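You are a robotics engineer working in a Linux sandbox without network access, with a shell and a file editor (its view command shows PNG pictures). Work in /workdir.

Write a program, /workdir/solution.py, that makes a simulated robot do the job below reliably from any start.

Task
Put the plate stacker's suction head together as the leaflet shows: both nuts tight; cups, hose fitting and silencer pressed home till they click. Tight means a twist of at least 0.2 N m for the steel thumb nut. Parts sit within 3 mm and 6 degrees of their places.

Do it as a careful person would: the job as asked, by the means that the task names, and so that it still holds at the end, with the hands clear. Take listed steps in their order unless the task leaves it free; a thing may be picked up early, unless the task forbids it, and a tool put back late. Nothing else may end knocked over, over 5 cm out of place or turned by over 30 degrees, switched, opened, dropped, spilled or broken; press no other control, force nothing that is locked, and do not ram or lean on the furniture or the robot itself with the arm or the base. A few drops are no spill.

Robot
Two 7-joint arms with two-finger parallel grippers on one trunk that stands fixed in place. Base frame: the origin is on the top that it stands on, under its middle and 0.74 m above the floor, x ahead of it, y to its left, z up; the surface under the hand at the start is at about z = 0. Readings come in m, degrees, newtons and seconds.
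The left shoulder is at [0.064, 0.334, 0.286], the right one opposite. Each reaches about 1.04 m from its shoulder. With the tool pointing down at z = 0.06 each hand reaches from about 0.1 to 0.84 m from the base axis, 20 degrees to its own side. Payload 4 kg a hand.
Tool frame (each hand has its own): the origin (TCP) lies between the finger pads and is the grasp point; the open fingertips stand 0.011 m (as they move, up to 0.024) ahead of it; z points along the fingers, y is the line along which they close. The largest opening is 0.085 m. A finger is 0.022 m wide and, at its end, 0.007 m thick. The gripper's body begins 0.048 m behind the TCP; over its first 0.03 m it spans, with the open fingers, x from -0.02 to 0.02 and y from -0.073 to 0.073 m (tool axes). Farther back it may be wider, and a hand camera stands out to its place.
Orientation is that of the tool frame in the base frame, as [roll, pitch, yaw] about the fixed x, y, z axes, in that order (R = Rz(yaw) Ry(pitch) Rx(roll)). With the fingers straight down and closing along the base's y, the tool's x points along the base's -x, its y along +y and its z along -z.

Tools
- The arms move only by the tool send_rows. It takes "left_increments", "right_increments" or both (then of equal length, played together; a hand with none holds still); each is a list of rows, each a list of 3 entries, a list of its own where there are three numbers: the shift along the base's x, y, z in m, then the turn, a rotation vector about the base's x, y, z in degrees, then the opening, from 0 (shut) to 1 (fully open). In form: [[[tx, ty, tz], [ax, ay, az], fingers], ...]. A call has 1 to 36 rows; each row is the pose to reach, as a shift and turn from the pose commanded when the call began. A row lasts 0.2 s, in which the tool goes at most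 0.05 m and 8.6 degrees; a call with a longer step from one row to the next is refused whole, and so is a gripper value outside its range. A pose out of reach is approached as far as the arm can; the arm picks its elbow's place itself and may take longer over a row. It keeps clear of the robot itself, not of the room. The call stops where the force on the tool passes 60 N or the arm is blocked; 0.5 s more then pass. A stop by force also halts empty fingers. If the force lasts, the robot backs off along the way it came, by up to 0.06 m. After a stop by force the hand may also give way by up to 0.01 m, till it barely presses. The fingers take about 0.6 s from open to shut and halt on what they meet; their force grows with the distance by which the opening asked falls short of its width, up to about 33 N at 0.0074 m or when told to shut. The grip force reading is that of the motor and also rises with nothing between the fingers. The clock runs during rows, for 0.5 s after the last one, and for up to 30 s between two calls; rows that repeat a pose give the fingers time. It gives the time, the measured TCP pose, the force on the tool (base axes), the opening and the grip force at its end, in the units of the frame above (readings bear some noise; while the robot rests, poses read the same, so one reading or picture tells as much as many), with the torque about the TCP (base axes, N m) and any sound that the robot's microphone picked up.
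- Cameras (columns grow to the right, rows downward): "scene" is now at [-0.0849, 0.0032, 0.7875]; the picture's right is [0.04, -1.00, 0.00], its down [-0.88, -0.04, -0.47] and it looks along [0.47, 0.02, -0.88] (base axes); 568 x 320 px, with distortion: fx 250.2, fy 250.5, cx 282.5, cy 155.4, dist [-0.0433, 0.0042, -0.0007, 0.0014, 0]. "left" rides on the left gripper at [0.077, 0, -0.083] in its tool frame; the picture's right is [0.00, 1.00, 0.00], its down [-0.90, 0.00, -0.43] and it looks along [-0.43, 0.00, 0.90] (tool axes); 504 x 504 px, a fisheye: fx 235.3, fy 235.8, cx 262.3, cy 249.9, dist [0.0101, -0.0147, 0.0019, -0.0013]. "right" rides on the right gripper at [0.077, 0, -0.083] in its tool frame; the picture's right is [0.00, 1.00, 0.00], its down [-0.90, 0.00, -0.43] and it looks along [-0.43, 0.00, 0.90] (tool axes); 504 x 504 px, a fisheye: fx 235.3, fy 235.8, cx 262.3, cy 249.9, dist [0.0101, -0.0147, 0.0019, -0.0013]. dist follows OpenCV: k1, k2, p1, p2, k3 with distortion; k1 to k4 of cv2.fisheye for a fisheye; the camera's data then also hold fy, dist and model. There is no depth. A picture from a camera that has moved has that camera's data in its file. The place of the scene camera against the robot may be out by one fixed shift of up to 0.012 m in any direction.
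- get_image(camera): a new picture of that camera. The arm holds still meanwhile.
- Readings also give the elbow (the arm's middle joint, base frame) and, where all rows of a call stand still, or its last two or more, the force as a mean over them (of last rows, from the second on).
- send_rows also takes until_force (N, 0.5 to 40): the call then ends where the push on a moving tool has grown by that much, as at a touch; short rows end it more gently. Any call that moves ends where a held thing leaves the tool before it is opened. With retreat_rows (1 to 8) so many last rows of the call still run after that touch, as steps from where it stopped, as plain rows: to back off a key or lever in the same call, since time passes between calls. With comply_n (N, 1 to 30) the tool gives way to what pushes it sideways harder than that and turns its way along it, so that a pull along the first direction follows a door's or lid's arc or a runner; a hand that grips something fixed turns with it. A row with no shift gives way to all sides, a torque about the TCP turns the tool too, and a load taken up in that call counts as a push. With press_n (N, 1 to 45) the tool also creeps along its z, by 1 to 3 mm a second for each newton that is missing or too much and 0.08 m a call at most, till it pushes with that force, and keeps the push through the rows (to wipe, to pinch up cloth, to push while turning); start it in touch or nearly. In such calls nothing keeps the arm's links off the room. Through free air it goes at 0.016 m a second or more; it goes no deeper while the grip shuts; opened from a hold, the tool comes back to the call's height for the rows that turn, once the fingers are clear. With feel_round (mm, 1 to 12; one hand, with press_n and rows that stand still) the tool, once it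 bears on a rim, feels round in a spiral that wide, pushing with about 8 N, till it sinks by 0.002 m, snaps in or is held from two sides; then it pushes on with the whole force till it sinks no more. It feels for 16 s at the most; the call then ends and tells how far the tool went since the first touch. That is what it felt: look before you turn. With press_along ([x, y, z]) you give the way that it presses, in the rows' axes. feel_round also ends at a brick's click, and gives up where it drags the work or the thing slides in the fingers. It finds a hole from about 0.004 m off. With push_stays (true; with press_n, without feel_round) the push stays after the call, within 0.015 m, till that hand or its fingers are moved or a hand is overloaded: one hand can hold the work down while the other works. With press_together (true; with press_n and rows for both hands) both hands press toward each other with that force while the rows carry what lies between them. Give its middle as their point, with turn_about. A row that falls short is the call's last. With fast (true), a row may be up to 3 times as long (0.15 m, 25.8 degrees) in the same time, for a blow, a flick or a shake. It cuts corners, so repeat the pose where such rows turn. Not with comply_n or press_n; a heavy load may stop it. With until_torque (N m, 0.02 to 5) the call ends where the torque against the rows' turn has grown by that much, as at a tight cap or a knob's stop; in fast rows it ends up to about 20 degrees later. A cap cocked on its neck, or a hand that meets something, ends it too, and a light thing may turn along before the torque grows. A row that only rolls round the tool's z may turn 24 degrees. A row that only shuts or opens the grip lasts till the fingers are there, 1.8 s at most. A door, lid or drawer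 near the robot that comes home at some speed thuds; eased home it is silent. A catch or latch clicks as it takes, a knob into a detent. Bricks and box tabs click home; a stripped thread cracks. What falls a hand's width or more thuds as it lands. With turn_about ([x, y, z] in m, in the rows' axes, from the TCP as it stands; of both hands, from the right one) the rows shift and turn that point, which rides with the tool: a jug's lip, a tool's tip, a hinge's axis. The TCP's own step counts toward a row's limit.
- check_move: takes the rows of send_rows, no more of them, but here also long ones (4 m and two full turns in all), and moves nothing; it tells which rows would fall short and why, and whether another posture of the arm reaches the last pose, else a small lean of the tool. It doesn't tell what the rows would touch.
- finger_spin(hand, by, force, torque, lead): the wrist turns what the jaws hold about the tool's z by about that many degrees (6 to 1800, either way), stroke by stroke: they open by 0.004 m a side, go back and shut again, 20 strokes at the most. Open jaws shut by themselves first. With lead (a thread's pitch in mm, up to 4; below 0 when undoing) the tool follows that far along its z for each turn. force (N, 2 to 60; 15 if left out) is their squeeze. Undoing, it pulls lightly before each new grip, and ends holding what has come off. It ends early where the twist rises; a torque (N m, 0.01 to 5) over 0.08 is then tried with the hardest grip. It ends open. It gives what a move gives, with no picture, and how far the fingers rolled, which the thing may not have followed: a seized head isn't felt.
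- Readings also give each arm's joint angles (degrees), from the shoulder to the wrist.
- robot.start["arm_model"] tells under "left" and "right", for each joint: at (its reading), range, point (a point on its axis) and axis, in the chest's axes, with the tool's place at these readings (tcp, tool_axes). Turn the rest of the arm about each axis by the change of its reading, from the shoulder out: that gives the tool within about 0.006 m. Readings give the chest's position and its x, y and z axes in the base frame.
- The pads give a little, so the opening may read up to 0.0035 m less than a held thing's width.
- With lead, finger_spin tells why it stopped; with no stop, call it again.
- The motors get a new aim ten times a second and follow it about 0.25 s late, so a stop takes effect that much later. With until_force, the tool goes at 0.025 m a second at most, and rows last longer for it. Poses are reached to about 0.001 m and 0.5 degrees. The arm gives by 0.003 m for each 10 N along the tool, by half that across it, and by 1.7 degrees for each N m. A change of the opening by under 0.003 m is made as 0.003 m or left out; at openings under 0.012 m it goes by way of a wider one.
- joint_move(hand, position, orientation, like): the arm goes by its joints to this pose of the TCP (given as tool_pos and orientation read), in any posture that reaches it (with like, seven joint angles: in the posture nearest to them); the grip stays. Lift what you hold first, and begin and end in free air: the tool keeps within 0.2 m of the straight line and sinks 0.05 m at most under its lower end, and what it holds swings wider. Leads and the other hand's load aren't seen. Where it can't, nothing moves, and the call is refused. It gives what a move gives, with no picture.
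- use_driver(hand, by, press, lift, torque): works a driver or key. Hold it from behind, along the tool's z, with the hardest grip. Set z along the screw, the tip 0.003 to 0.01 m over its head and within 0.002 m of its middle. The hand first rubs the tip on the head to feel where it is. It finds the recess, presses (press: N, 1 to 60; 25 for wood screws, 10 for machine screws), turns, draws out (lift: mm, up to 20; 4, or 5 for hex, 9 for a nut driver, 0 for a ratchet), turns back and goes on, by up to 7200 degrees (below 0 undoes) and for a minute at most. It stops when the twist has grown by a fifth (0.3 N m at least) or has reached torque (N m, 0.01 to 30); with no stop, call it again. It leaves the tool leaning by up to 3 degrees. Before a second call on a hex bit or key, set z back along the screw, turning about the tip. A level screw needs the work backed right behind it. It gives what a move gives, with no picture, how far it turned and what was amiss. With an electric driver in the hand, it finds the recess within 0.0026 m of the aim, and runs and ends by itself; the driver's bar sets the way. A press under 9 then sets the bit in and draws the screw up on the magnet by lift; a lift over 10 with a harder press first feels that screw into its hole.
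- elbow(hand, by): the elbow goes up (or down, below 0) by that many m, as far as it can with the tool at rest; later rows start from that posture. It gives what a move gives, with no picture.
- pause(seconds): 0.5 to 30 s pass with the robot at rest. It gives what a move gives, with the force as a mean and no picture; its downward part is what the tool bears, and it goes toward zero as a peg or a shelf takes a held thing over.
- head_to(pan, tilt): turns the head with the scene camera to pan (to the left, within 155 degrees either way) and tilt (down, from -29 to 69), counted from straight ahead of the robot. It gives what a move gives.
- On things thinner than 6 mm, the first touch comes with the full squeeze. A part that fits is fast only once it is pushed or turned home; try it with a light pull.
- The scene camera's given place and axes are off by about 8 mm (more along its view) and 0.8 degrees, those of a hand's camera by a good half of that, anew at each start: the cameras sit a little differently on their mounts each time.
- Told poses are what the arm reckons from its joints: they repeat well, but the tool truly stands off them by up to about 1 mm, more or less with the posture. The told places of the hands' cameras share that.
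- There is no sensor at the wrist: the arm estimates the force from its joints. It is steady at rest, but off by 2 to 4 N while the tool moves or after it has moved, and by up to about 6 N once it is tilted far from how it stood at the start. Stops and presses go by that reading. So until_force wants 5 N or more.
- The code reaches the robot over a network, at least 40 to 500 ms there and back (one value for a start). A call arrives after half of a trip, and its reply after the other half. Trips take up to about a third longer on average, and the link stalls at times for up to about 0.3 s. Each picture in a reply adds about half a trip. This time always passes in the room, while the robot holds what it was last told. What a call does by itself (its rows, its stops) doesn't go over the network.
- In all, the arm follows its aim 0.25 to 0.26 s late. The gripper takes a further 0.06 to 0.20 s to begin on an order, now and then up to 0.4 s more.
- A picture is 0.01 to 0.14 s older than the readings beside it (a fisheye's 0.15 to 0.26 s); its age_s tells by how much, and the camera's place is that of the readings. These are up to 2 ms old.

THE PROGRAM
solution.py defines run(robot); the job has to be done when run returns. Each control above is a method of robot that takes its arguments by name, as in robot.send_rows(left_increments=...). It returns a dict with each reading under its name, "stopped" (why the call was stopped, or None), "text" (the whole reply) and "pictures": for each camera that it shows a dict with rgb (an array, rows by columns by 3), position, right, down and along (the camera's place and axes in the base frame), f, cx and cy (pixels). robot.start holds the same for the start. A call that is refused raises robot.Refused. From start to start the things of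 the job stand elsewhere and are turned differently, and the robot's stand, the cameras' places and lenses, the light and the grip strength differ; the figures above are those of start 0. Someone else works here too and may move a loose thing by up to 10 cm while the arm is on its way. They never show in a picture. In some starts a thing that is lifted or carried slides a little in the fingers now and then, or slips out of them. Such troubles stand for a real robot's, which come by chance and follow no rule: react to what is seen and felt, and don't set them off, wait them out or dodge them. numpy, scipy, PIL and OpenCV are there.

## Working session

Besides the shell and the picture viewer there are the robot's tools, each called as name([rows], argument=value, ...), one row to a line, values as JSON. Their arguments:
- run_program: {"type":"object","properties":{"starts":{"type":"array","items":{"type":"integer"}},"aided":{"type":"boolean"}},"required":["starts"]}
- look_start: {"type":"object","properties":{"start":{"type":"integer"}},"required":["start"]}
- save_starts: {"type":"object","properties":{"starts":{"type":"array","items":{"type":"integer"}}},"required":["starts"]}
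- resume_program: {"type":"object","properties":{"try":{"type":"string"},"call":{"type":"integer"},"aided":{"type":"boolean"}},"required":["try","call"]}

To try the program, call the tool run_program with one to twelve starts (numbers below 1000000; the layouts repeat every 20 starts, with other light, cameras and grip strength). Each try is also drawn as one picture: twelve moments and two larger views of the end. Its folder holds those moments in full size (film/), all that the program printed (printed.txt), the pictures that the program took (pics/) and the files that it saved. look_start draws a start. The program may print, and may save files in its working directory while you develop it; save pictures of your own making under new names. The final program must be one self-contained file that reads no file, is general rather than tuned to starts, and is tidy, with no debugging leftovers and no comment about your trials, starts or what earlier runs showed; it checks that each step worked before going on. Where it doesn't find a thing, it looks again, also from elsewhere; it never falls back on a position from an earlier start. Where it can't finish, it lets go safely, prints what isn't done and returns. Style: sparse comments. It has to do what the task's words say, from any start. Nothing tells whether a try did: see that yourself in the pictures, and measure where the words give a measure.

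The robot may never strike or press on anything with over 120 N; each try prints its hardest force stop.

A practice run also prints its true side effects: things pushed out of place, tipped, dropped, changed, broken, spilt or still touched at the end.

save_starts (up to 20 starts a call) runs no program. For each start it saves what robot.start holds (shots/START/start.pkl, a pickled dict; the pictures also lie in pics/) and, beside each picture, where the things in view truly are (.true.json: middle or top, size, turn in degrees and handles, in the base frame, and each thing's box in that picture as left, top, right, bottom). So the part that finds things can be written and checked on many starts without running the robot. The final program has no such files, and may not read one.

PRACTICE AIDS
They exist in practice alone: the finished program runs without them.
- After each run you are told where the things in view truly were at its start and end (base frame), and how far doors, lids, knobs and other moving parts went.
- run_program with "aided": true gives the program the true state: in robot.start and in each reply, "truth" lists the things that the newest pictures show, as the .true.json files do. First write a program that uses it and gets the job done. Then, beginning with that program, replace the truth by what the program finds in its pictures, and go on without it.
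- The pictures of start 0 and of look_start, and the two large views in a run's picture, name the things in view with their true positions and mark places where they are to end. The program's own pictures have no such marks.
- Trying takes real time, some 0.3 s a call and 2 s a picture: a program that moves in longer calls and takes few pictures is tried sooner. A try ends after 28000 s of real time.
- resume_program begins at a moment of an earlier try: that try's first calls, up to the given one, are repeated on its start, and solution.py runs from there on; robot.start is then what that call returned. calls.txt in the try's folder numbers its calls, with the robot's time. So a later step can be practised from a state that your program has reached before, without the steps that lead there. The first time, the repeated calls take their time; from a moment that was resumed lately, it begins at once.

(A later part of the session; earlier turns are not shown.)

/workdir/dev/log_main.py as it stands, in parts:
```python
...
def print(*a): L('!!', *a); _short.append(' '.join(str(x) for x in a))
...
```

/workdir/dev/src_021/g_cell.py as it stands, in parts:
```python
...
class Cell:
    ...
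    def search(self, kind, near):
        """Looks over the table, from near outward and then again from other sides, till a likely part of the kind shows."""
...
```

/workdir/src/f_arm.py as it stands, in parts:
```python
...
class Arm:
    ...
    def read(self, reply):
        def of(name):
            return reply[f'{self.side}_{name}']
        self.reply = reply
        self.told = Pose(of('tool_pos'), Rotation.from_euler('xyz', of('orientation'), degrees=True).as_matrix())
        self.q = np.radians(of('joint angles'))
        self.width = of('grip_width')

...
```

run_program(starts=[202,206,208,210,213,214,217,218,200,207,212,219], aided=true)

```text
start 202: the program ran to its end; ended at 1365 s after 513 calls; force stops 0; side effects: none; picture: runs/023_start202/film.png
truly, at the start (base frame, m): guide bush middle [0.337, 0.045, 0.024], turned -88.0 degrees; plunger stem middle [0.294, 0.403, 0.039], turned -90.0 degrees; guide bush middle [0.381, 0.147, 0.016], turned -7.0 degrees; plunger stem middle [0.294, 0.361, 0.039], turned -90.0 degrees; guide bush middle [0.072, 0.227, 0.016], turned 50.0 degrees; plunger stem middle [0.294, 0.319, 0.039], turned -90.0 degrees; guide bush middle [0.181, 0.236, 0.016], turned 77.0 degrees; plunger stem middle [0.294, 0.277, 0.039], turned -90.0 degrees; dust filter middle [0.144, -0.224, 0.019], turned 153.0 degrees; keeper plate middle [0.39, 0.32, 0.015], turned -90.0 degrees; suction cup middle [0.248, -0.157, 0.031], turned -90.0 degrees; suction cup middle [0.248, -0.199, 0.031], turned -90.0 degrees; suction cup middle [0.248, -0.241, 0.031], turned -90.0 degrees; suction cup middle [0.264, -0.284, 0.031], turned -91.0 degrees; steel thumb nut middle [0.444, -0.254, 0.008], turned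 -159.0 degrees; steel thumb nut middle [0.09, -0.234, 0.008], turned 47.0 degrees
truly, at the end (base frame, m): guide bush middle [0.307, 0.096, 0.045], turned -72.0 degrees; guide bush middle [0.307, 0.024, 0.045], turned -52.0 degrees; plunger stem middle [0.273, 0.096, 0.068], turned -44.0 degrees; plunger stem middle [0.308, 0.024, 0.068], turned -165.0 degrees; plunger stem middle [0.307, 0.096, 0.068], turned -61.0 degrees; keeper plate middle [0.289, 0.059, 0.069], turned -90.0 degrees; suction cup middle [0.307, 0.096, 0.102], turned -76.0 degrees; suction cup middle [0.308, 0.024, 0.102], turned -45.0 degrees; suction cup middle [0.273, 0.096, 0.102], turned 0.0 degrees; suction cup middle [0.274, 0.024, 0.102], turned -120.0 degrees; steel thumb nut middle [0.29, -0.018, 0.08], turned -127.0 degrees; steel thumb nut middle [0.29, 0.138, 0.08], turned -85.0 degrees; hose fitting middle [0.29, 0.179, 0.058], turned 67.0 degrees; silencer middle [0.29, -0.059, 0.062], turned -39.0 degrees
The suction head is assembled. | t 1365 calls 512 real 1250 cpu 121

start 206: the program ran to its end; ended at 1462 s after 517 calls; force stops 0; side effects: none; picture: runs/023_start206/film.png
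truly, at the start (base frame, m): guide bush middle [0.283, 0.258, 0.016], turned -139.0 degrees; plunger stem middle [0.244, 0.353, 0.039], turned -90.0 degrees; guide bush middle [0.118, 0.25, 0.016], turned 117.0 degrees; plunger stem middle [0.244, 0.311, 0.039], turned -90.0 degrees; guide bush middle [0.093, 0.013, 0.016], turned 117.0 degrees; plunger stem middle [0.244, 0.269, 0.039], turned -90.0 degrees; guide bush middle [0.435, 0.202, 0.016], turned 124.0 degrees; plunger stem middle [0.244, 0.227, 0.039], turned -90.0 degrees; dust filter middle [0.358, -0.248, 0.019], turned -53.0 degrees; keeper plate middle [0.34, 0.27, 0.015], turned -90.0 degrees; suction cup middle [0.198, -0.207, 0.031], turned -90.0 degrees; suction cup middle [0.198, -0.249, 0.031], turned -90.0 degrees; suction cup middle [0.198, -0.291, 0.031], turned -90.0 degrees; suction cup middle [0.198, -0.333, 0.031], turned -90.0 degrees; steel thumb nut middle [0.147, -0.386, 0.008], turned 85.0 degrees; steel thumb nut middle [0.381, -0.079, 0.008], turned 139.0 degrees
truly, at the end (base frame, m): keeper plate middle [0.241, 0.011, 0.069], turned -90.0 degrees; suction cup middle [0.258, 0.046, 0.102], turned -105.0 degrees; suction cup middle [0.257, -0.026, 0.102], turned -105.0 degrees; suction cup middle [0.223, 0.047, 0.102], turned -15.0 degrees; suction cup middle [0.223, -0.026, 0.102], turned -31.0 degrees; steel thumb nut middle [0.24, -0.068, 0.08], turned 160.0 degrees; steel thumb nut middle [0.24, 0.088, 0.08], turned 129.0 degrees; hose fitting middle [0.24, 0.129, 0.058], turned 68.0 degrees; silencer middle [0.24, -0.109, 0.062], turned -30.0 degrees
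dust filter: it slipped out of the fingers
thumb nut: it is not where it was seen
The suction head is assembled. | t 1462 calls 515 real 1254 cpu 120

start 208: the program ran to its end; ended at 1816 s after 606 calls; force stops 0; side effects: none; picture: runs/023_start208/film.png
truly, at the start (base frame, m): guide bush middle [0.039, 0.211, 0.016], turned 52.0 degrees; plunger stem middle [0.244, 0.353, 0.039], turned -90.0 degrees; guide bush middle [0.371, 0.088, 0.016], turned 144.0 degrees; plunger stem middle [0.244, 0.311, 0.039], turned -90.0 degrees; guide bush middle [0.13, 0.043, 0.016], turned 36.0 degrees; plunger stem middle [0.244, 0.269, 0.039], turned -90.0 degrees; guide bush middle [0.32, 0.058, 0.016], turned -145.0 degrees; plunger stem middle [0.244, 0.227, 0.039], turned -90.0 degrees; dust filter middle [0.331, -0.102, 0.019], turned 153.0 degrees; keeper plate middle [0.34, 0.27, 0.015], turned -90.0 degrees; suction cup middle [0.198, -0.207, 0.031], turned -90.0 degrees; suction cup middle [0.198, -0.249, 0.031], turned -90.0 degrees; suction cup middle [0.198, -0.291, 0.031], turned -90.0 degrees; suction cup middle [0.198, -0.333, 0.031], turned -90.0 degrees; steel thumb nut middle [0.479, -0.347, 0.008], turned -76.0 degrees; steel thumb nut middle [0.317, -0.266, 0.008], turned -156.0 degrees
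truly, at the end (base frame, m): plunger stem middle [0.223, -0.027, 0.068], turned -75.0 degrees; guide bush middle [0.257, -0.027, 0.045], turned -9.0 degrees; plunger stem middle [0.257, -0.027, 0.068], turned -150.0 degrees; guide bush middle [0.257, 0.046, 0.045], turned -145.0 degrees; plunger stem middle [0.257, 0.045, 0.068], turned -121.0 degrees; keeper plate middle [0.239, 0.009, 0.069], turned -90.0 degrees; suction cup middle [0.257, 0.045, 0.102], turned -75.0 degrees; suction cup middle [0.257, -0.027, 0.102], turned -55.0 degrees; suction cup middle [0.222, 0.045, 0.102], turned -135.0 degrees; suction cup middle [0.223, -0.027, 0.102], turned -120.0 degrees; steel thumb nut middle [0.24, -0.068, 0.08], turned -17.0 degrees; steel thumb nut middle [0.24, 0.088, 0.08], turned -170.0 degrees; hose fitting middle [0.24, 0.129, 0.058], turned 67.0 degrees; silencer middle [0.24, -0.109, 0.062], turned -30.0 degrees
thumb nut: it slipped out of the fingers
thumb nut: it slipped out of the fingers
The suction head is assembled. | t 1816 calls 603 real 1509 cpu 170

start 210: the program ran to its end; ended at 1391 s after 513 calls; force stops 0; side effects: none; picture: runs/023_start210/film.png
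truly, at the start (base frame, m): guide bush middle [0.038, 0.249, 0.016], turned -35.0 degrees; plunger stem middle [0.244, 0.253, 0.039], turned -90.0 degrees; guide bush middle [0.35, -0.007, 0.016], turned -96.0 degrees; plunger stem middle [0.244, 0.211, 0.039], turned -90.0 degrees; guide bush middle [0.433, 0.01, 0.016], turned -39.0 degrees; plunger stem middle [0.244, 0.169, 0.039], turned -90.0 degrees; guide bush middle [0.347, -0.059, 0.016], turned 100.0 degrees; plunger stem middle [0.244, 0.127, 0.039], turned -90.0 degrees; dust filter middle [0.435, -0.233, 0.019], turned -154.0 degrees; keeper plate middle [0.34, 0.17, 0.015], turned -90.0 degrees; suction cup middle [0.198, -0.307, 0.031], turned -90.0 degrees; suction cup middle [0.198, -0.349, 0.031], turned -90.0 degrees; suction cup middle [0.198, -0.391, 0.031], turned -90.0 degrees; suction cup middle [0.198, -0.433, 0.031], turned -90.0 degrees; steel thumb nut middle [0.102, -0.247, 0.008], turned -8.0 degrees; steel thumb nut middle [0.367, -0.12, 0.008], turned -133.0 degrees
truly, at the end (base frame, m): plunger stem middle [0.223, -0.126, 0.068], turned -45.0 degrees; guide bush middle [0.257, -0.054, 0.045], turned -127.0 degrees; plunger stem middle [0.257, -0.126, 0.068], turned -75.0 degrees; guide bush middle [0.257, -0.126, 0.045], turned 127.0 degrees; plunger stem middle [0.257, -0.055, 0.068], turned -90.0 degrees; keeper plate middle [0.239, -0.09, 0.069], turned -90.0 degrees; suction cup middle [0.257, -0.055, 0.102], turned -120.0 degrees; suction cup middle [0.257, -0.126, 0.102], turned -75.0 degrees; suction cup middle [0.223, -0.055, 0.102], turned -75.0 degrees; suction cup middle [0.223, -0.126, 0.102], turned -76.0 degrees; steel thumb nut middle [0.24, -0.168, 0.08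], turned -3.0 degrees; steel thumb nut middle [0.24, -0.012, 0.08], turned -153.0 degrees; hose fitting middle [0.24, 0.029, 0.058], turned 68.0 degrees; silencer middle [0.24, -0.209, 0.062], turned -45.0 degrees; small positive plate middle [0.255, 0.877, 0.058], turned 90.0 degrees; small positive plate middle [0.255, 0.914, 0.058], turned -90.0 degrees
guide bush: the fingers did not close on it
The suction head is assembled. | t 1391 calls 508 real 1297 cpu 130

start 213: the program ran to its end; ended at 1441 s after 503 calls; force stops 0; side effects: none; picture: runs/023_start213/film.png
truly, at the start (base frame, m): guide bush middle [0.486, 0.179, 0.016], turned -75.0 degrees; plunger stem middle [0.294, 0.303, 0.039], turned -90.0 degrees; guide bush middle [0.411, -0.094, 0.016], turned -79.0 degrees; plunger stem middle [0.294, 0.261, 0.039], turned -90.0 degrees; guide bush middle [0.321, 0.376, 0.016], turned 103.0 degrees; plunger stem middle [0.294, 0.219, 0.039], turned -90.0 degrees; guide bush middle [0.133, 0.258, 0.016], turned -148.0 degrees; plunger stem middle [0.294, 0.177, 0.039], turned -90.0 degrees; dust filter middle [0.333, -0.5, 0.019], turned 23.0 degrees; keeper plate middle [0.39, 0.22, 0.015], turned -90.0 degrees; suction cup middle [0.248, -0.257, 0.031], turned -90.0 degrees; suction cup middle [0.248, -0.299, 0.031], turned -90.0 degrees; suction cup middle [0.248, -0.341, 0.031], turned -90.0 degrees; suction cup middle [0.248, -0.383, 0.031], turned -90.0 degrees; steel thumb nut middle [0.195, -0.167, 0.008], turned -33.0 degrees; steel thumb nut middle [0.384, -0.221, 0.008], turned -112.0 degrees
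truly, at the end (base frame, m): plunger stem middle [0.273, -0.075, 0.068], turned -90.0 degrees; plunger stem middle [0.272, -0.004, 0.068], turned -70.0 degrees; guide bush middle [0.273, -0.076, 0.045], turned 43.0 degrees; plunger stem middle [0.308, -0.076, 0.068], turned -150.0 degrees; guide bush middle [0.273, -0.004, 0.045], turned -136.0 degrees; keeper plate middle [0.29, -0.04, 0.069], turned 90.0 degrees; suction cup middle [0.308, -0.004, 0.102], turned -30.0 degrees; suction cup middle [0.308, -0.076, 0.102], turned -45.0 degrees; suction cup middle [0.272, -0.004, 0.102], turned -150.0 degrees; suction cup middle [0.273, -0.075, 0.102], turned -90.0 degrees; steel thumb nut middle [0.29, 0.038, 0.08], turned -16.0 degrees; steel thumb nut middle [0.29, -0.118, 0.08], turned -123.0 degrees; hose fitting middle [0.29, 0.079, 0.058], turned 53.0 degrees; silencer middle [0.29, -0.159, 0.062], turned -48.0 degrees
keeper plate: it slipped out of the fingers
The suction head is assembled. | t 1441 calls 501 real 1330 cpu 142

start 214: the program ran to its end; ended at 1867 s after 657 calls; force stops 0; side effects: none; picture: runs/023_start214/film.png
truly, at the start (base frame, m): guide bush middle [0.124, -0.096, 0.016], turned 55.0 degrees; plunger stem middle [0.294, 0.203, 0.039], turned -90.0 degrees; guide bush middle [0.185, -0.085, 0.016], turned 101.0 degrees; plunger stem middle [0.294, 0.161, 0.039], turned -90.0 degrees; guide bush middle [0.208, 0.319, 0.016], turned 106.0 degrees; plunger stem middle [0.294, 0.119, 0.039], turned -90.0 degrees; guide bush middle [0.447, 0.224, 0.016], turned -96.0 degrees; plunger stem middle [0.294, 0.077, 0.039], turned -90.0 degrees; dust filter middle [0.204, -0.416, 0.019], turned 51.0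 degrees; keeper plate middle [0.39, 0.12, 0.015], turned -90.0 degrees; suction cup middle [0.248, -0.357, 0.031], turned -90.0 degrees; suction cup middle [0.248, -0.399, 0.031], turned -90.0 degrees; suction cup middle [0.248, -0.441, 0.031], turned -90.0 degrees; suction cup middle [0.248, -0.483, 0.031], turned -90.0 degrees; steel thumb nut middle [0.06, -0.469, 0.008], turned -89.0 degrees; steel thumb nut middle [0.417, -0.265, 0.008], turned 173.0 degrees
truly, at the end (base frame, m): guide bush middle [0.273, -0.176, 0.045], turned 99.0 degrees; keeper plate middle [0.289, -0.139, 0.069], turned -90.0 degrees; suction cup middle [0.307, -0.103, 0.102], turned 0.0 degrees; suction cup middle [0.307, -0.176, 0.102], turned -30.0 degrees; suction cup middle [0.273, -0.103, 0.102], turned 0.0 degrees; suction cup middle [0.273, -0.176, 0.102], turned 60.0 degrees; steel thumb nut middle [0.29, -0.218, 0.08], turned -67.0 degrees; steel thumb nut middle [0.29, -0.062, 0.08], turned -141.0 degrees; hose fitting middle [0.29, -0.021, 0.058], turned 23.0 degrees; silencer middle [0.29, -0.259, 0.062], turned -30.0 degrees
suction cup: it slipped out of the fingers
hose fitting: it slipped out of the fingers
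The suction head is assembled. | t 1867 calls 651 real 1676 cpu 152

start 217: the program ran to its end; ended at 1330 s after 495 calls; force stops 0; side effects: none; picture: runs/023_start217/film.png
truly, at the start (base frame, m): guide bush middle [0.176, 0.196, 0.016], turned -30.0 degrees; plunger stem middle [0.244, 0.453, 0.039], turned -90.0 degrees; guide bush middle [0.291, 0.082, 0.024], turned 105.0 degrees; plunger stem middle [0.244, 0.411, 0.039], turned -90.0 degrees; guide bush middle [0.131, -0.015, 0.016], turned 37.0 degrees; plunger stem middle [0.244, 0.369, 0.039], turned -90.0 degrees; guide bush middle [0.394, 0.106, 0.016], turned 131.0 degrees; plunger stem middle [0.244, 0.327, 0.039], turned -90.0 degrees; dust filter middle [0.33, 0.133, 0.019], turned -23.0 degrees; keeper plate middle [0.34, 0.37, 0.015], turned -90.0 degrees; suction cup middle [0.198, -0.107, 0.031], turned -90.0 degrees; suction cup middle [0.198, -0.149, 0.031], turned -90.0 degrees; suction cup middle [0.198, -0.191, 0.031], turned -90.0 degrees; suction cup middle [0.198, -0.233, 0.031], turned -90.0 degrees; steel thumb nut middle [0.42, 0.048, 0.008], turned -81.0 degrees; steel thumb nut middle [0.393, -0.292, 0.008], turned 105.0 degrees
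truly, at the end (base frame, m): guide bush middle [0.257, 0.074, 0.045], turned -75.0 degrees; plunger stem middle [0.223, 0.074, 0.068], turned -135.0 degrees; guide bush middle [0.258, 0.146, 0.045], turned 120.0 degrees; plunger stem middle [0.257, 0.074, 0.068], turned -120.0 degrees; plunger stem middle [0.258, 0.146, 0.068], turned -135.0 degrees; keeper plate middle [0.24, 0.11, 0.069], turned -90.0 degrees; suction cup middle [0.258, 0.146, 0.102], turned -90.0 degrees; suction cup middle [0.257, 0.074, 0.102], turned -90.0 degrees; suction cup middle [0.223, 0.146, 0.102], turned -135.0 degrees; suction cup middle [0.223, 0.074, 0.102], turned -75.0 degrees; steel thumb nut middle [0.24, 0.188, 0.08], turned -79.0 degrees; steel thumb nut middle [0.24, 0.032, 0.08], turned 168.0 degrees; hose fitting middle [0.24, 0.229, 0.058], turned -23.0 degrees; silencer middle [0.24, -0.009, 0.062], turned -59.0 degrees
The suction head is assembled. | t 1330 calls 495 real 1240 cpu 145

start 218: the program ran to its end; ended at 1675 s after 611 calls; force stops 0; side effects: none; picture: runs/023_start218/film.png
truly, at the start (base frame, m): guide bush middle [0.057, 0.579, 0.016], turned 154.0 degrees; plunger stem middle [0.244, 0.553, 0.039], turned -90.0 degrees; guide bush middle [0.515, 0.428, 0.016], turned -5.0 degrees; plunger stem middle [0.244, 0.511, 0.039], turned -90.0 degrees; guide bush middle [0.119, 0.219, 0.016], turned -118.0 degrees; plunger stem middle [0.244, 0.469, 0.039], turned -90.0 degrees; guide bush middle [0.114, 0.162, 0.016], turned -18.0 degrees; plunger stem middle [0.244, 0.427, 0.039], turned -90.0 degrees; dust filter middle [0.077, 0.048, 0.019], turned 0.0 degrees; keeper plate middle [0.34, 0.47, 0.015], turned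 -90.0 degrees; suction cup middle [0.198, -0.007, 0.031], turned -90.0 degrees; suction cup middle [0.198, -0.049, 0.031], turned -90.0 degrees; suction cup middle [0.198, -0.091, 0.031], turned -90.0 degrees; suction cup middle [0.222, -0.135, 0.031], turned -83.0 degrees; steel thumb nut middle [0.117, -0.166, 0.008], turned 21.0 degrees; steel thumb nut middle [0.305, -0.113, 0.008], turned -171.0 degrees
truly, at the end (base frame, m): plunger stem middle [0.223, 0.174, 0.068], turned -135.0 degrees; guide bush middle [0.257, 0.246, 0.045], turned -179.0 degrees; plunger stem middle [0.258, 0.174, 0.068], turned -165.0 degrees; guide bush middle [0.258, 0.174, 0.045], turned -33.0 degrees; plunger stem middle [0.257, 0.246, 0.068], turned -135.0 degrees; keeper plate middle [0.24, 0.21, 0.069], turned 90.0 degrees; suction cup middle [0.257, 0.246, 0.102], turned -75.0 degrees; suction cup middle [0.258, 0.174, 0.102], turned -90.0 degrees; suction cup middle [0.223, 0.246, 0.102], turned -135.0 degrees; suction cup middle [0.223, 0.174, 0.102], turned -107.0 degrees; steel thumb nut middle [0.24, 0.132, 0.08], turned 26.0 degrees; steel thumb nut middle [0.24, 0.288, 0.08], turned 148.0 degrees; hose fitting middle [0.24, 0.329, 0.058], turned 23.0 degrees; silencer middle [0.24, 0.091, 0.062], turned -60.0 degrees
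hose fitting: the fingers did not close on it
hose fitting: it slipped out of the fingers
The suction head is assembled. | t 1675 calls 610 real 1480 cpu 172

start 200: the program ran to its end; ended at 1658 s after 632 calls; force stops 0; side effects: none; picture: runs/023_start200/film.png
truly, at the start (base frame, m): guide bush middle [0.324, 0.254, 0.009], turned -140.0 degrees; plunger stem middle [0.294, 0.203, 0.039], turned -90.0 degrees; guide bush middle [0.381, -0.035, 0.016], turned 134.0 degrees; plunger stem middle [0.294, 0.161, 0.039], turned -90.0 degrees; guide bush middle [0.137, 0.033, 0.016], turned 156.0 degrees; plunger stem middle [0.294, 0.119, 0.039], turned -90.0 degrees; guide bush middle [0.277, 0.3, 0.016], turned -57.0 degrees; plunger stem middle [0.294, 0.077, 0.039], turned -90.0 degrees; dust filter middle [0.406, -0.159, 0.019], turned 51.0 degrees; keeper plate middle [0.39, 0.12, 0.015], turned -90.0 degrees; suction cup middle [0.248, -0.357, 0.031], turned -90.0 degrees; suction cup middle [0.248, -0.399, 0.031], turned -90.0 degrees; suction cup middle [0.248, -0.441, 0.031], turned -90.0 degrees; suction cup middle [0.248, -0.483, 0.031], turned -90.0 degrees; steel thumb nut middle [0.116, -0.448, 0.008], turned -152.0 degrees; steel thumb nut middle [0.402, -0.34, 0.008], turned -108.0 degrees
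truly, at the end (base frame, m): plunger stem middle [0.274, -0.176, 0.068], turned -180.0 degrees; plunger stem middle [0.273, -0.104, 0.068], turned -149.0 degrees; plunger stem middle [0.307, -0.176, 0.068], turned -90.0 degrees; keeper plate middle [0.29, -0.139, 0.069], turned -91.0 degrees; suction cup middle [0.307, -0.104, 0.102], turned -135.0 degrees; suction cup middle [0.307, -0.176, 0.102], turned 75.0 degrees; suction cup middle [0.273, -0.104, 0.102], turned 150.0 degrees; suction cup middle [0.274, -0.176, 0.102], turned 75.0 degrees; steel thumb nut middle [0.29, -0.218, 0.08], turned -49.0 degrees; steel thumb nut middle [0.29, -0.062, 0.08], turned -52.0 degrees; hose fitting middle [0.29, -0.021, 0.058], turned 172.0 degrees; silencer middle [0.29, -0.259, 0.062], turned -58.0 degrees
guide bush: the fingers did not close on it
guide bush: it slipped out of the fingers
suction cup: it slipped out of the fingers
The suction head is assembled. | t 1658 calls 629 real 1506 cpu 198

start 207: the program ran to its end; ended at 1940 s after 687 calls; force stops 0; side effects: none; picture: runs/023_start207/film.png
truly, at the start (base frame, m): guide bush middle [0.12, -0.14, 0.009], turned 109.0 degrees; plunger stem middle [0.194, 0.103, 0.039], turned -90.0 degrees; guide bush middle [-0.005, -0.084, 0.016], turned 87.0 degrees; plunger stem middle [0.194, 0.061, 0.039], turned -90.0 degrees; guide bush middle [0.141, -0.219, 0.024], turned -82.0 degrees; plunger stem middle [0.194, 0.019, 0.039], turned -90.0 degrees; guide bush middle [0.054, -0.195, 0.016], turned -111.0 degrees; plunger stem middle [0.194, -0.023, 0.039], turned -90.0 degrees; dust filter middle [0.324, -0.168, 0.019], turned 148.0 degrees; keeper plate middle [0.29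, 0.02, 0.015], turned -90.0 degrees; suction cup middle [0.166, -0.455, 0.031], turned -92.0 degrees; suction cup middle [0.148, -0.499, 0.031], turned -90.0 degrees; suction cup middle [0.148, -0.541, 0.031], turned -90.0 degrees; suction cup middle [0.162, -0.586, 0.031], turned -86.0 degrees; steel thumb nut middle [-0.009, -0.229, 0.008], turned 27.0 degrees; steel thumb nut middle [0.059, -0.588, 0.008], turned -114.0 degrees
truly, at the end (base frame, m): guide bush middle [0.207, -0.276, 0.045], turned 172.0 degrees; plunger stem middle [0.207, -0.276, 0.068], turned -165.0 degrees; keeper plate middle [0.19, -0.24, 0.069], turned -90.0 degrees; suction cup middle [0.207, -0.204, 0.102], turned 163.0 degrees; suction cup middle [0.207, -0.276, 0.102], turned 75.0 degrees; suction cup middle [0.173, -0.205, 0.102], turned -30.0 degrees; suction cup middle [0.173, -0.277, 0.102], turned 50.0 degrees; steel thumb nut middle [0.19, -0.162, 0.08], turned -150.0 degrees; steel thumb nut middle [0.19, -0.318, 0.08], turned -18.0 degrees; hose fitting middle [0.19, -0.121, 0.058], turned 82.0 degrees; silencer middle [0.19, -0.359, 0.062], turned -60.0 degrees
thumb nut: there is no clear way for the left arm
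thumb nut: the fingers did not close on it
The suction head is assembled. | t 1940 calls 682 real 1663 cpu 200

start 212: the program ran to its end; ended at 1315 s after 516 calls; force stops 0; side effects: none; picture: runs/023_start212/film.png
truly, at the start (base frame, m): guide bush middle [0.167, 0.268, 0.016], turned -122.0 degrees; plunger stem middle [0.294, 0.303, 0.039], turned -90.0 degrees; guide bush middle [0.159, 0.165, 0.016], turned -128.0 degrees; plunger stem middle [0.294, 0.261, 0.039], turned -90.0 degrees; guide bush middle [0.447, 0.4, 0.016], turned 133.0 degrees; plunger stem middle [0.294, 0.219, 0.039], turned -90.0 degrees; guide bush middle [0.402, -0.002, 0.016], turned -91.0 degrees; plunger stem middle [0.294, 0.177, 0.039], turned -90.0 degrees; dust filter middle [0.195, -0.093, 0.019], turned -38.0 degrees; keeper plate middle [0.39, 0.22, 0.015], turned -90.0 degrees; suction cup middle [0.248, -0.257, 0.031], turned -90.0 degrees; suction cup middle [0.248, -0.299, 0.031], turned -90.0 degrees; suction cup middle [0.248, -0.341, 0.031], turned -90.0 degrees; suction cup middle [0.248, -0.383, 0.031], turned -90.0 degrees; steel thumb nut middle [0.383, -0.137, 0.008], turned 171.0 degrees; steel thumb nut middle [0.457, -0.222, 0.008], turned -39.0 degrees
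truly, at the end (base frame, m): plunger stem middle [0.273, -0.004, 0.068], turned -90.0 degrees; guide bush middle [0.307, -0.004, 0.045], turned -61.0 degrees; plunger stem middle [0.307, -0.004, 0.068], turned -90.0 degrees; dust filter middle [0.289, -0.04, 0.047], turned -53.0 degrees; keeper plate middle [0.29, -0.04, 0.069], turned -90.0 degrees; suction cup middle [0.307, -0.004, 0.102], turned -105.0 degrees; suction cup middle [0.307, -0.076, 0.102], turned -105.0 degrees; suction cup middle [0.273, -0.004, 0.102], turned -150.0 degrees; suction cup middle [0.273, -0.076, 0.102], turned 165.0 degrees; steel thumb nut middle [0.29, 0.038, 0.08], turned 158.0 degrees; steel thumb nut middle [0.29, -0.118, 0.08], turned -22.0 degrees; hose fitting middle [0.29, 0.079, 0.058], turned 141.0 degrees; silencer middle [0.29, -0.159, 0.062], turned -60.0 degrees
The suction head is assembled. | t 1315 calls 516 real 1178 cpu 116

start 219: the program ran to its end; ended at 1599 s after 517 calls; force stops 0; side effects: none; picture: runs/023_start219/film.png
truly, at the start (base frame, m): guide bush middle [0.306, -0.093, 0.024], turned 84.0 degrees; plunger stem middle [0.294, 0.103, 0.039], turned -90.0 degrees; guide bush middle [0.102, -0.158, 0.016], turned 100.0 degrees; plunger stem middle [0.294, 0.061, 0.039], turned -90.0 degrees; guide bush middle [0.104, 0.093, 0.016], turned -83.0 degrees; plunger stem middle [0.294, 0.019, 0.039], turned -90.0 degrees; guide bush middle [0.176, -0.089, 0.016], turned 0.0 degrees; plunger stem middle [0.294, -0.023, 0.039], turned -90.0 degrees; dust filter middle [0.194, -0.704, 0.019], turned 109.0 degrees; keeper plate middle [0.39, 0.02, 0.015], turned -90.0 degrees; suction cup middle [0.248, -0.457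, 0.031], turned -90.0 degrees; suction cup middle [0.248, -0.499, 0.031], turned -90.0 degrees; suction cup middle [0.248, -0.541, 0.031], turned -90.0 degrees; suction cup middle [0.248, -0.583, 0.031], turned -90.0 degrees; steel thumb nut middle [0.189, -0.37, 0.008], turned 20.0 degrees; steel thumb nut middle [0.177, -0.61, 0.008], turned 153.0 degrees
truly, at the end (base frame, m): plunger stem middle [0.273, -0.276, 0.068], turned -180.0 degrees; plunger stem middle [0.273, -0.204, 0.068], turned -135.0 degrees; plunger stem middle [0.307, -0.276, 0.068], turned -45.0 degrees; plunger stem middle [0.307, -0.204, 0.068], turned -93.0 degrees; keeper plate middle [0.29, -0.24, 0.069], turned 90.0 degrees; suction cup middle [0.307, -0.276, 0.102], turned 31.0 degrees; suction cup middle [0.307, -0.204, 0.102], turned -90.0 degrees; suction cup middle [0.273, -0.204, 0.102], turned 0.0 degrees; suction cup middle [0.273, -0.276, 0.102], turned -15.0 degrees; steel thumb nut middle [0.29, -0.162, 0.08], turned 26.0 degrees; steel thumb nut middle [0.29, -0.318, 0.08], turned -172.0 degrees; hose fitting middle [0.29, -0.121, 0.058], turned 68.0 degrees; silencer middle [0.29, -0.359, 0.062], turned -47.0 degrees
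keeper plate: it slipped out of the fingers
The suction head is assembled. | t 1599 calls 516 real 1360 cpu 133
```

```bash
cd /workdir; cat > dev/audit.py <<'E'
import glob,re,sys
for f in sorted(glob.glob(f'/workdir/runs/{sys.argv[1]}_*/log.txt')):
    out=[]
    for sec in open(f).read().split('\n== ')[1:]:
        name=sec.split(' [')[0]
        if name in('suction cup','hose fitting','silencer'):
            m=[re.search(r"F\[.*?, (-?[\d.]+)\]",l)[1] for l in sec.split('\n') if 'snap' in l]
            out.append(name.split()[-1][:3]+':'+(','.join(x[:-2] for x in m) or 'NOSNAP'))
        if name=='thumb nut':
            m=re.findall(r"finger_sp.*?(twist)?[^\n]*?'fingers rolled': '(-?[\d.]+)'",sec)
            L=[l for l in sec.split('\n') if 'finger_sp' in l]
            out.append('nut:'+' '.join(re.search(r"rolled': '(-?\d+)",l)[1]+'T'*('twist' in l) for l in L))
        heard=set(re.findall(r"'heard': '([^']*)'",sec))-{'snap'}
        if heard: out.append(f'{name}{heard}')
    print(f.split('/')[-2][9:],' | '.join(out))
E
python dev/audit.py 023; ls runs/023_start214 runs/023_start214/film | head -40
```

```text
200 nut:720 720 720 21T 2T | nut:720 720 720 12T 1T | cup:18 | cup:18 | cup:18 | cup:16 | fit:22 | sil:23
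202 nut:720 720 720 40T 182T | nut:720 720 720 1T 170T | cup:18 | cup:16 | cup:18 | cup:17 | fit:27 | sil:22
206 nut:720 720 720 21T 1T | nut:720 720 720 1T 1T | cup:18 | cup:18 | cup:17 | cup:24 | fit:23 | sil:21
207 nut:720 720 720 54T 492T | nut:720 720 720 45T 1T | cup:17 | cup:17 | cup:18 | cup:17 | fit:31 | sil:21
208 nut:720 720 720 11T 396 183T 354T | nut:720 720 720 11T 135T | thumb nut{'thud'} | cup:18 | cup:18 | cup:11 | cup:20 | fit:24 | sil:23
210 nut:720 720 720 12T 214T | nut:720 720 720 45T 195T | cup:17 | cup:16 | cup:17 | cup:19 | fit:22 | sil:31
212 nut:720 720 720 45T 1T | nut:720 720 720 45T 1T | cup:18 | cup:18 | cup:19 | cup:25 | fit:24 | sil:21
213 nut:720 720 720 283T 284T | nut:720 720 720 45T 174T | cup:16 | cup:18 | cup:19 | cup:17 | fit:23 | sil:22
214 nut:720 720 720 20T 348 61T 296T | nut:720 720 720 21T 279 390T 327T | cup:19 | cup:17 | cup:19 | cup:18 | fit:22 | sil:18
217 nut:720 720 720 11T 1T | nut:720 720 720 17T 1T | cup:12 | cup:17 | cup:10 | cup:19 | fit:26 | sil:22
218 nut:720 720 720 11T 181T | nut:720 720 720 1T 170T | cup:16 | cup:17 | cup:18 | cup:18 | fit:23 | sil:29
219 nut:720 720 720 44T 1T | nut:720 720 720 466 45T 303T | cup:17 | cup:17 | cup:20 | cup:11 | fit:22 | sil:18
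runs/023_start214:
calls.txt
film
film.png
keep.pkl
log.txt
pics
printed.txt
solution.py

runs/023_start214/film:
00_0s.png
01_32s.png
02_87s.png
03_145s.png
04_210s.png
05_298s.png
06_460s.png
07_800s.png
08_1071s.png
09_1312s.png
10_1617s.png
11_1867s.png
```

View /workdir/runs/023_start214/film.png

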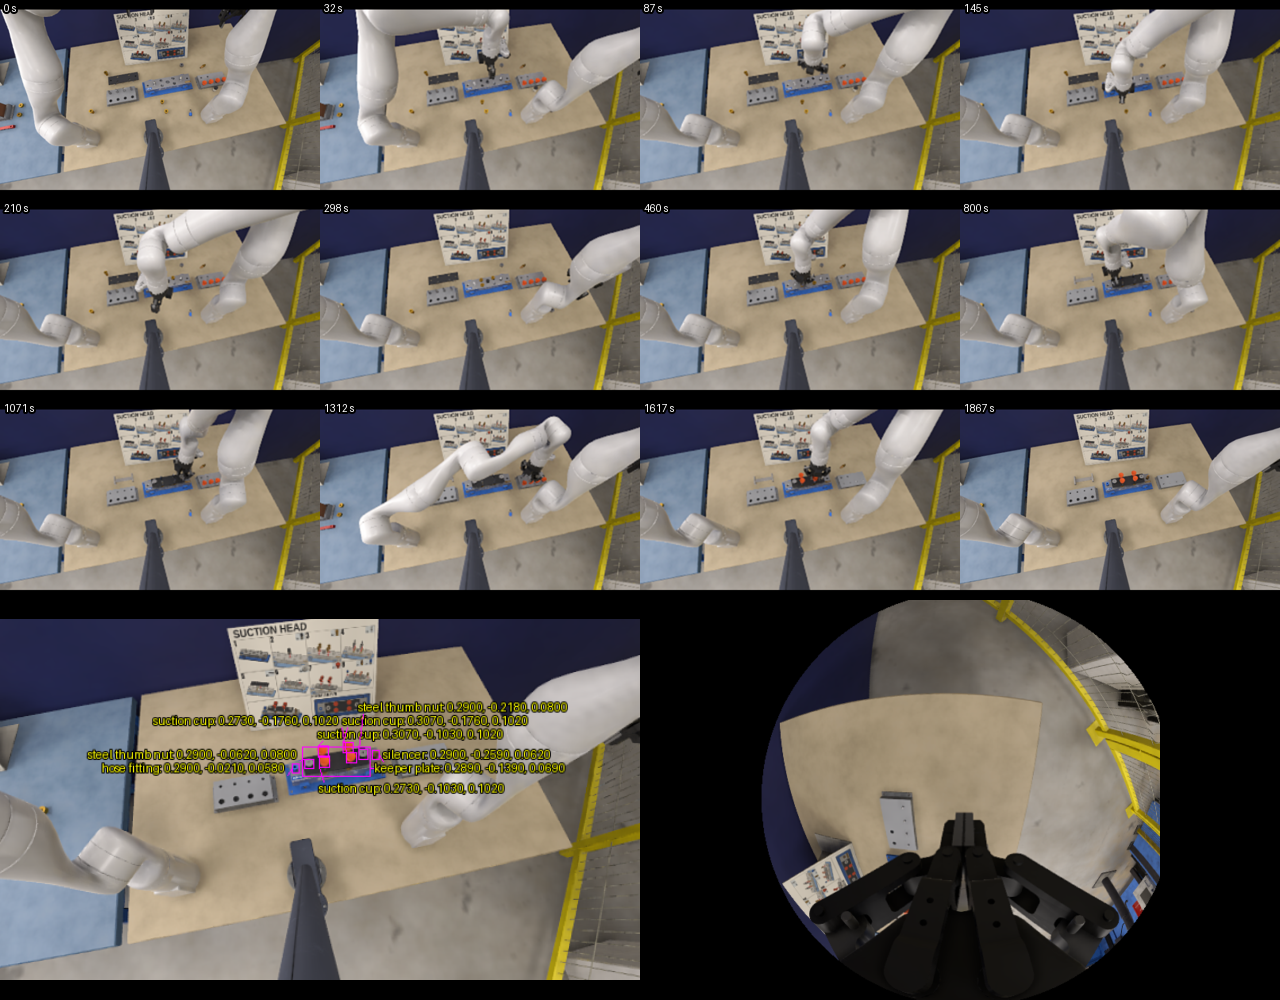

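```bash
cd /workdir && grep -h finger_sp runs/023_start214/log.txt runs/023_start219/log.txt runs/023_start208/log.txt | cut -c1-260 | sed "s/{'by': 720, 'lead': 1.25, 'torque': 0.45}//"; python dev/audit.py 022 | cut -c1-120; python dev/audit.py 021 | cut -c1-120; grep -h "finger force\|finger_force" runs/023_start214/calls.txt | head -3; head -c 1200 runs/023_start214/calls.txt
```

```text
  c285 t596 r finger_sp  p[0.4, 77.7, 106.9] F[-1.0, -0.0, -1.0] w36.4 {'fingers rolled': '720.0', 'strokes': '6'}
  c288 t657 r finger_sp  p[0.6, 78.0, 104.0] F[-1.0, -0.0, 1.0] w36.4 {'fingers rolled': '720.0', 'strokes': '6'}
  c291 t718 r finger_sp  p[0.4, 77.7, 101.9] F[-1.0, -1.0, 1.0] w36.4 {'fingers rolled': '720.0', 'strokes': '6'}
  c294 t732 r finger_sp  p[0.0, 78.7, 102.6] F[-2.0, 0.0, -0.0] w36.4 {'stopped': 'the twist at the wrist rose to the torque asked for', 'fingers rolled': '20.0', 'strokes': '2'}
  c297 t800 r finger_sp  p[-0.1, 78.1, 105.1] F[-1.0, -0.0, 0.0] w36.4 {'fingers rolled': '348.0', 'strokes': '9'}
  c300 t817 r finger_sp  p[0.3, 78.2, 102.8] F[1.0, -1.0, 0.0] w38.4 {'stopped': 'the twist at the wrist rose to the torque asked for', 'fingers rolled': '61.0', 'strokes': '3'}
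  c303 t877 r finger_sp  p[0.1, 78.2, 104.3] F[-2.0, -0.0, 1.0] w36.4 {'stopped': 'the twist at the wrist rose to the torque asked for', 'fingers rolled': '296.0', 'strokes': '7'}
  c343 t1009 r finger_sp  p[0.1, -78.0, 106.2] F[-1.0, 0.0, 0.0] w36.4 {'fingers rolled': '720.0', 'strokes': '6'}
  c346 t1071 r finger_sp  p[0.4, -78.0, 105.1] F[-1.0, -1.0, -0.0] w36.4 {'fingers rolled': '720.0', 'strokes': '6'}
  c349 t1132 r finger_sp  p[0.1, -78.4, 101.2] F[-1.0, -0.0, -0.0] w36.4 {'fingers rolled': '720.0', 'strokes': '6'}
  c352 t1146 r finger_sp  p[0.0, -77.9, 101.8] F[-1.0, -2.0, -0.0] w36.4 {'stopped': 'the twist at the wrist rose to the torque asked for', 'fingers rolled': '21.0', 'strokes': '2'}
  c355 t1184 r finger_sp  p[0.4, -77.9, 105.8] F[-0.0, 0.0, 1.0] w36.8 {'stopped': 'it turns too hard, or the strokes slip, at about 0.41 N m', 'fingers rolled': '279.0', 'strokes': '4'}
  c358 t1245 r finger_sp  p[0.7, -78.8, 104.1] F[0.0, -2.0, -0.0] w38.8 {'stopped': 'the twist at the wrist rose to the torque asked for', 'fingers rolled': '390.0', 'strokes': '5'}
  c361 t1284 r finger_sp  p[0.6, -77.6, 105.1] F[-1.0, -2.0, -0.0] w37.2 {'stopped': 'the twist at the wrist rose to the torque asked for', 'fingers rolled': '327.0', 'strokes': '4'}
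  c276 t624 l finger_sp  p[0.3, 77.6, 105.7] F[2.0, 3.0, -0.0] w38.9 {'fingers rolled': '720.0', 'strokes': '5'}
  c279 t685 l finger_sp  p[0.2, 77.9, 103.6] F[1.0, 3.0, -2.0] w39.2 {'fingers rolled': '720.0', 'strokes': '6'}
  c282 t747 l finger_sp  p[0.9, 78.2, 99.8] F[2.0, 1.0, -4.0] w36.0 {'fingers rolled': '720.0', 'strokes': '6'}
  c285 t764 l finger_sp  p[-0.4, 77.3, 102.1] F[2.0, 3.0, -2.0] w36.4 {'stopped': 'the twist at the wrist rose to the torque asked for', 'fingers rolled': '44.0', 'strokes': '2'}
  c288 t777 l finger_sp  p[-0.6, 77.2, 102.8] F[1.0, 2.0, -2.0] w36.4 {'stopped': 'the twist at the wrist rose to the torque asked for', 'fingers rolled': '1.0', 'strokes': '2'}
  c310 t866 r finger_sp  p[0.4, -78.3, 105.9] F[0.0, -1.0, 0.0] w36.0 {'fingers rolled': '720.0', 'strokes': '5'}
  c313 t919 r finger_sp  p[0.4, -78.5, 104.2] F[-1.0, -0.0, -0.0] w36.0 {'fingers rolled': '720.0', 'strokes': '5'}
  c316 t980 r finger_sp  p[-0.5, -78.5, 98.8] F[-1.0, -0.0, -1.0] w36.0 {'fingers rolled': '720.0', 'strokes': '5'}
  c319 t1063 r finger_sp  p[1.2, -78.0, 107.3] F[-1.0, -0.0, -0.0] w36.4 {'fingers rolled': '466.0', 'strokes': '9'}
  c322 t1080 r finger_sp  p[-0.2, -78.4, 102.5] F[-1.0, -0.0, -1.0] w38.3 {'stopped': 'the twist at the wrist rose to the torque asked for', 'fingers rolled': '45.0', 'strokes': '2'}
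  c325 t1155 r finger_sp  p[0.4, -77.6, 103.1] F[-0.0, -0.0, 0.0] w36.4 {'stopped': 'the twist at the wrist rose to the torque asked for', 'fingers rolled': '303.0', 'strokes': '10'}
  c244 t514 r finger_sp  p[0.4, 77.8, 106.2] F[0.0, -2.0, 1.0] w35.9 {'fingers rolled': '720.0', 'strokes': '5'}
  c247 t575 r finger_sp  p[0.2, 77.7, 104.5] F[1.0, 0.0, -0.0] w35.9 {'fingers rolled': '720.0', 'strokes': '5'}
  c250 t636 r finger_sp  p[0.2, 77.9, 100.7] F[-1.0, 1.0, 1.0] w35.9 {'fingers rolled': '720.0', 'strokes': '5'}
  c253 t650 r finger_sp  p[0.0, 77.4, 102.8] F[1.0, -1.0, -0.0] w36.3 {'stopped': 'the twist at the wrist rose to the torque asked for', 'fingers rolled': '11.0', 'strokes': '2'}
  c256 t722 r finger_sp  p[0.5, 77.9, 101.0] F[1.0, 1.0, 0.0] w36.6 {'fingers rolled': '396.0', 'strokes': '8'}
  c259 t758 r finger_sp  p[0.7, 78.1, 103.2] F[1.0, -1.0, 0.0] w37.4 {'stopped': 'the twist at the wrist rose to the torque asked for', 'fingers rolled': '183.0', 'strokes': '5'}
  c262 t816 r finger_sp  p[-0.1, 77.5, 102.4] F[-2.0, -2.0, 1.0] w36.6 {'stopped': 'the twist at the wrist rose to the torque asked for', 'fingers rolled': '354.0', 'strokes': '8'}
  c397 t1218 r finger_sp  p[-0.6, -77.6, 107.5] F[2.0, -1.0, 1.0] w35.9 {'fingers rolled': '720.0', 'strokes': '6'}
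  c400 t1280 r finger_sp  p[-0.3, -78.0, 103.8] F[1.0, -1.0, 1.0] w35.9 {'fingers rolled': '720.0', 'strokes': '6'}
  c403 t1342 r finger_sp  p[-0.3, -78.2, 101.1] F[-1.0, -0.0, 1.0] w35.9 {'fingers rolled': '720.0', 'strokes': '6'}
  c406 t1356 r finger_sp  p[0.5, -78.3, 102.7] F[-1.0, -0.0, 1.0] w36.3 {'stopped': 'the twist at the wrist rose to the torque asked for', 'fingers rolled': '11.0', 'strokes': '2'}
  c409 t1393 r finger_sp  p[-0.2, -78.2, 102.8] F[0.0, -1.0, -0.0] w36.3 {'stopped': 'the twist at the wrist rose to the torque asked for', 'fingers rolled': '135.0', 'strokes': '5'}
100 nut:720 720 720 11T 162T | thumb nut{'thud'} | nut:720 720 720 2T 130T | thumb nut{'thud'} | cup:16 | cup:16 | cup:1
101 nut:720 720 720 55T 1T | nut:720 720 720 45T 1T | cup:10 | cup:18 | cup:18 | cup:18 | fit:30 | sil:22 | silencer{'th
103 
104 nut:720 720 720 21T 407 293T 523T | nut:720 720 720 331T 522T | cup:18 | cup:18 | cup:18 | cup:17 | fit:24 | hose fi
105 nut:720 720 720 21T 413T | nut:720 720 720 44T 646 39T 648T | cup:17 | cup:17 | cup:18 | cup:19 | fit:22 | sil:22
107 keeper plate{'thud'} | nut:720 720 720 21T 1T | nut:720 720 720 52T 49T | cup:17 | cup:17 | cup:18 | cup:17 | fit:23
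109 nut:720 720 720 2T 199T | nut:720 720 720 30T 181T | cup:18 | cup:19 | cup:17 | cup:18 | fit:21 | sil:20
111 plunger stem{'thud'} | nut:720 720 720 55T 596 120T 361T | nut:720 720 720 11T 1T | cup:18 | cup:18 | cup:16 | cup:1
112 nut:720 720 720 45T 354T | nut:720 720 720 1T 369T | cup:4 | cup:17 | cup:18 | suction cup{'thud, thud'} | cup:NOSNA
115 nut:720 720 720 45T 213T | nut:720 720 720 2T 1T | cup:17 | cup:25 | cup:18 | cup:17 | fit:24 | sil:14
116 nut:720 720 720 118 196T 490T | nut:720 720 720 262T 322T | cup:19 | cup:19 | suction cup{'thud'} | cup:18 | cup:18 
119 nut:720 720 720 312T 409 415 39T 252T | nut:720 720 720 594 259T 329 303T 182T | cup:18 | cup:18 | cup:14 | suction 
0 guide bush{'thud'}
1 plunger stem{'thud'} | plunger stem{'thud'} | nut:720 720 720 11T 181T | thumb nut{'thud'} | nut:720 720 720 21T 1T | 
10 plunger stem{'thud'}
11 nut:720 720 720 11T 293 251T 467 174T 211T | nut:720 720 720 11T 133T | cup:13 | cup:19 | suction cup{'thud'} | cup:2
13 keeper plate{'thud'} | nut:720 720 639T 1T | thumb nut{'thud'} | nut:720 720 658T 1T | thumb nut{'thud'} | cup:18 | c
15 guide bush{'thud'} | plunger stem{'thud'} | nut:720 720 720 11T 181T | nut:720 720 720 11T 382T | cup:18 | cup:17 | c
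18 plunger stem{'thud'} | nut:720 720 720 720 720 720 720 720 720 720 720 720 720 720 720 720 720 720 720 720 720 720 72
2 plunger stem{'thud'}
4 nut:720 720 720 55T 393T | nut: | cup:16 | cup:17 | cup:20 | cup:17 | fit:22 | sil:23
5 guide bush{'thud'} | nut:720 720 720 54T 438 39T 270T | nut:720 720 720 45T 472T | cup:18 | cup:18 | cup:16 | cup:17 |
7 dust filter{'thud'} | nut:720 720 720 240 201T 587 122T 249T | nut:720 720 720 378T 1T | cup:17 | suction cup{'thud'} 
9 nut:720 720 720 2T 541 362T 38T | nut:720 720 720 11T 489 274T 361T | cup:18 | suction cup{'thud'} | cup:18 | cup:16 |
1 2.8 s joint_move
2 5.5 s joint_move
3 8.2 s joint_move
4 10.9 s joint_move
5 13.6 s joint_move
6 16.3 s joint_move
7 16.4 s get_image
8 19.7 s joint_move
9 22.4 s joint_move
10 25.2 s joint_move
11 26.0 s send_rows
12 26.1 s get_image
13 31.6 s joint_move
14 32.4 s send_rows
15 32.5 s get_image
16 37.9 s joint_move
17 38.7 s send_rows
18 38.8 s get_image
19 40.6 s joint_move
20 41.4 s send_rows
21 41.5 s get_image
22 47.7 s joint_move
23 50.7 s joint_move
24 53.6 s joint_move
25 61.4 s joint_move
26 69.1 s joint_move
27 69.9 s send_rows
28 70.0 s get_image
29 75.4 s joint_move
30 76.2 s send_rows
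31 76.3 s get_image
32 81.8 s joint_move
33 82.6 s send_rows
34 82.7 s get_image
35 86.6 s joint_move
36 87.5 s send_rows
37 87.6 s get_image
38 104.8 s send_rows
39 108.2 s joint_move
40 111.5 s joint_move
41 111.6 s get_image
42 116.3 s joint_move
43 117.3 s send_rows
44 119.9 s send_rows
45 120.9 s send_rows
46 122.1 s send_rows
47 123.7 s send_rows
48 126.4 s joint_move
49 129.5 s joint_move
50 129.6 s get_image
51 130.9 s send_rows
52 134.6 s send_rows
53 135.6 s send_rows
54 137.2 s send_rows
55 137.3 s get_image
56 140.2 s joint_move
57 141.2 s send_rows
58 141.4 s get_image
59 14
```

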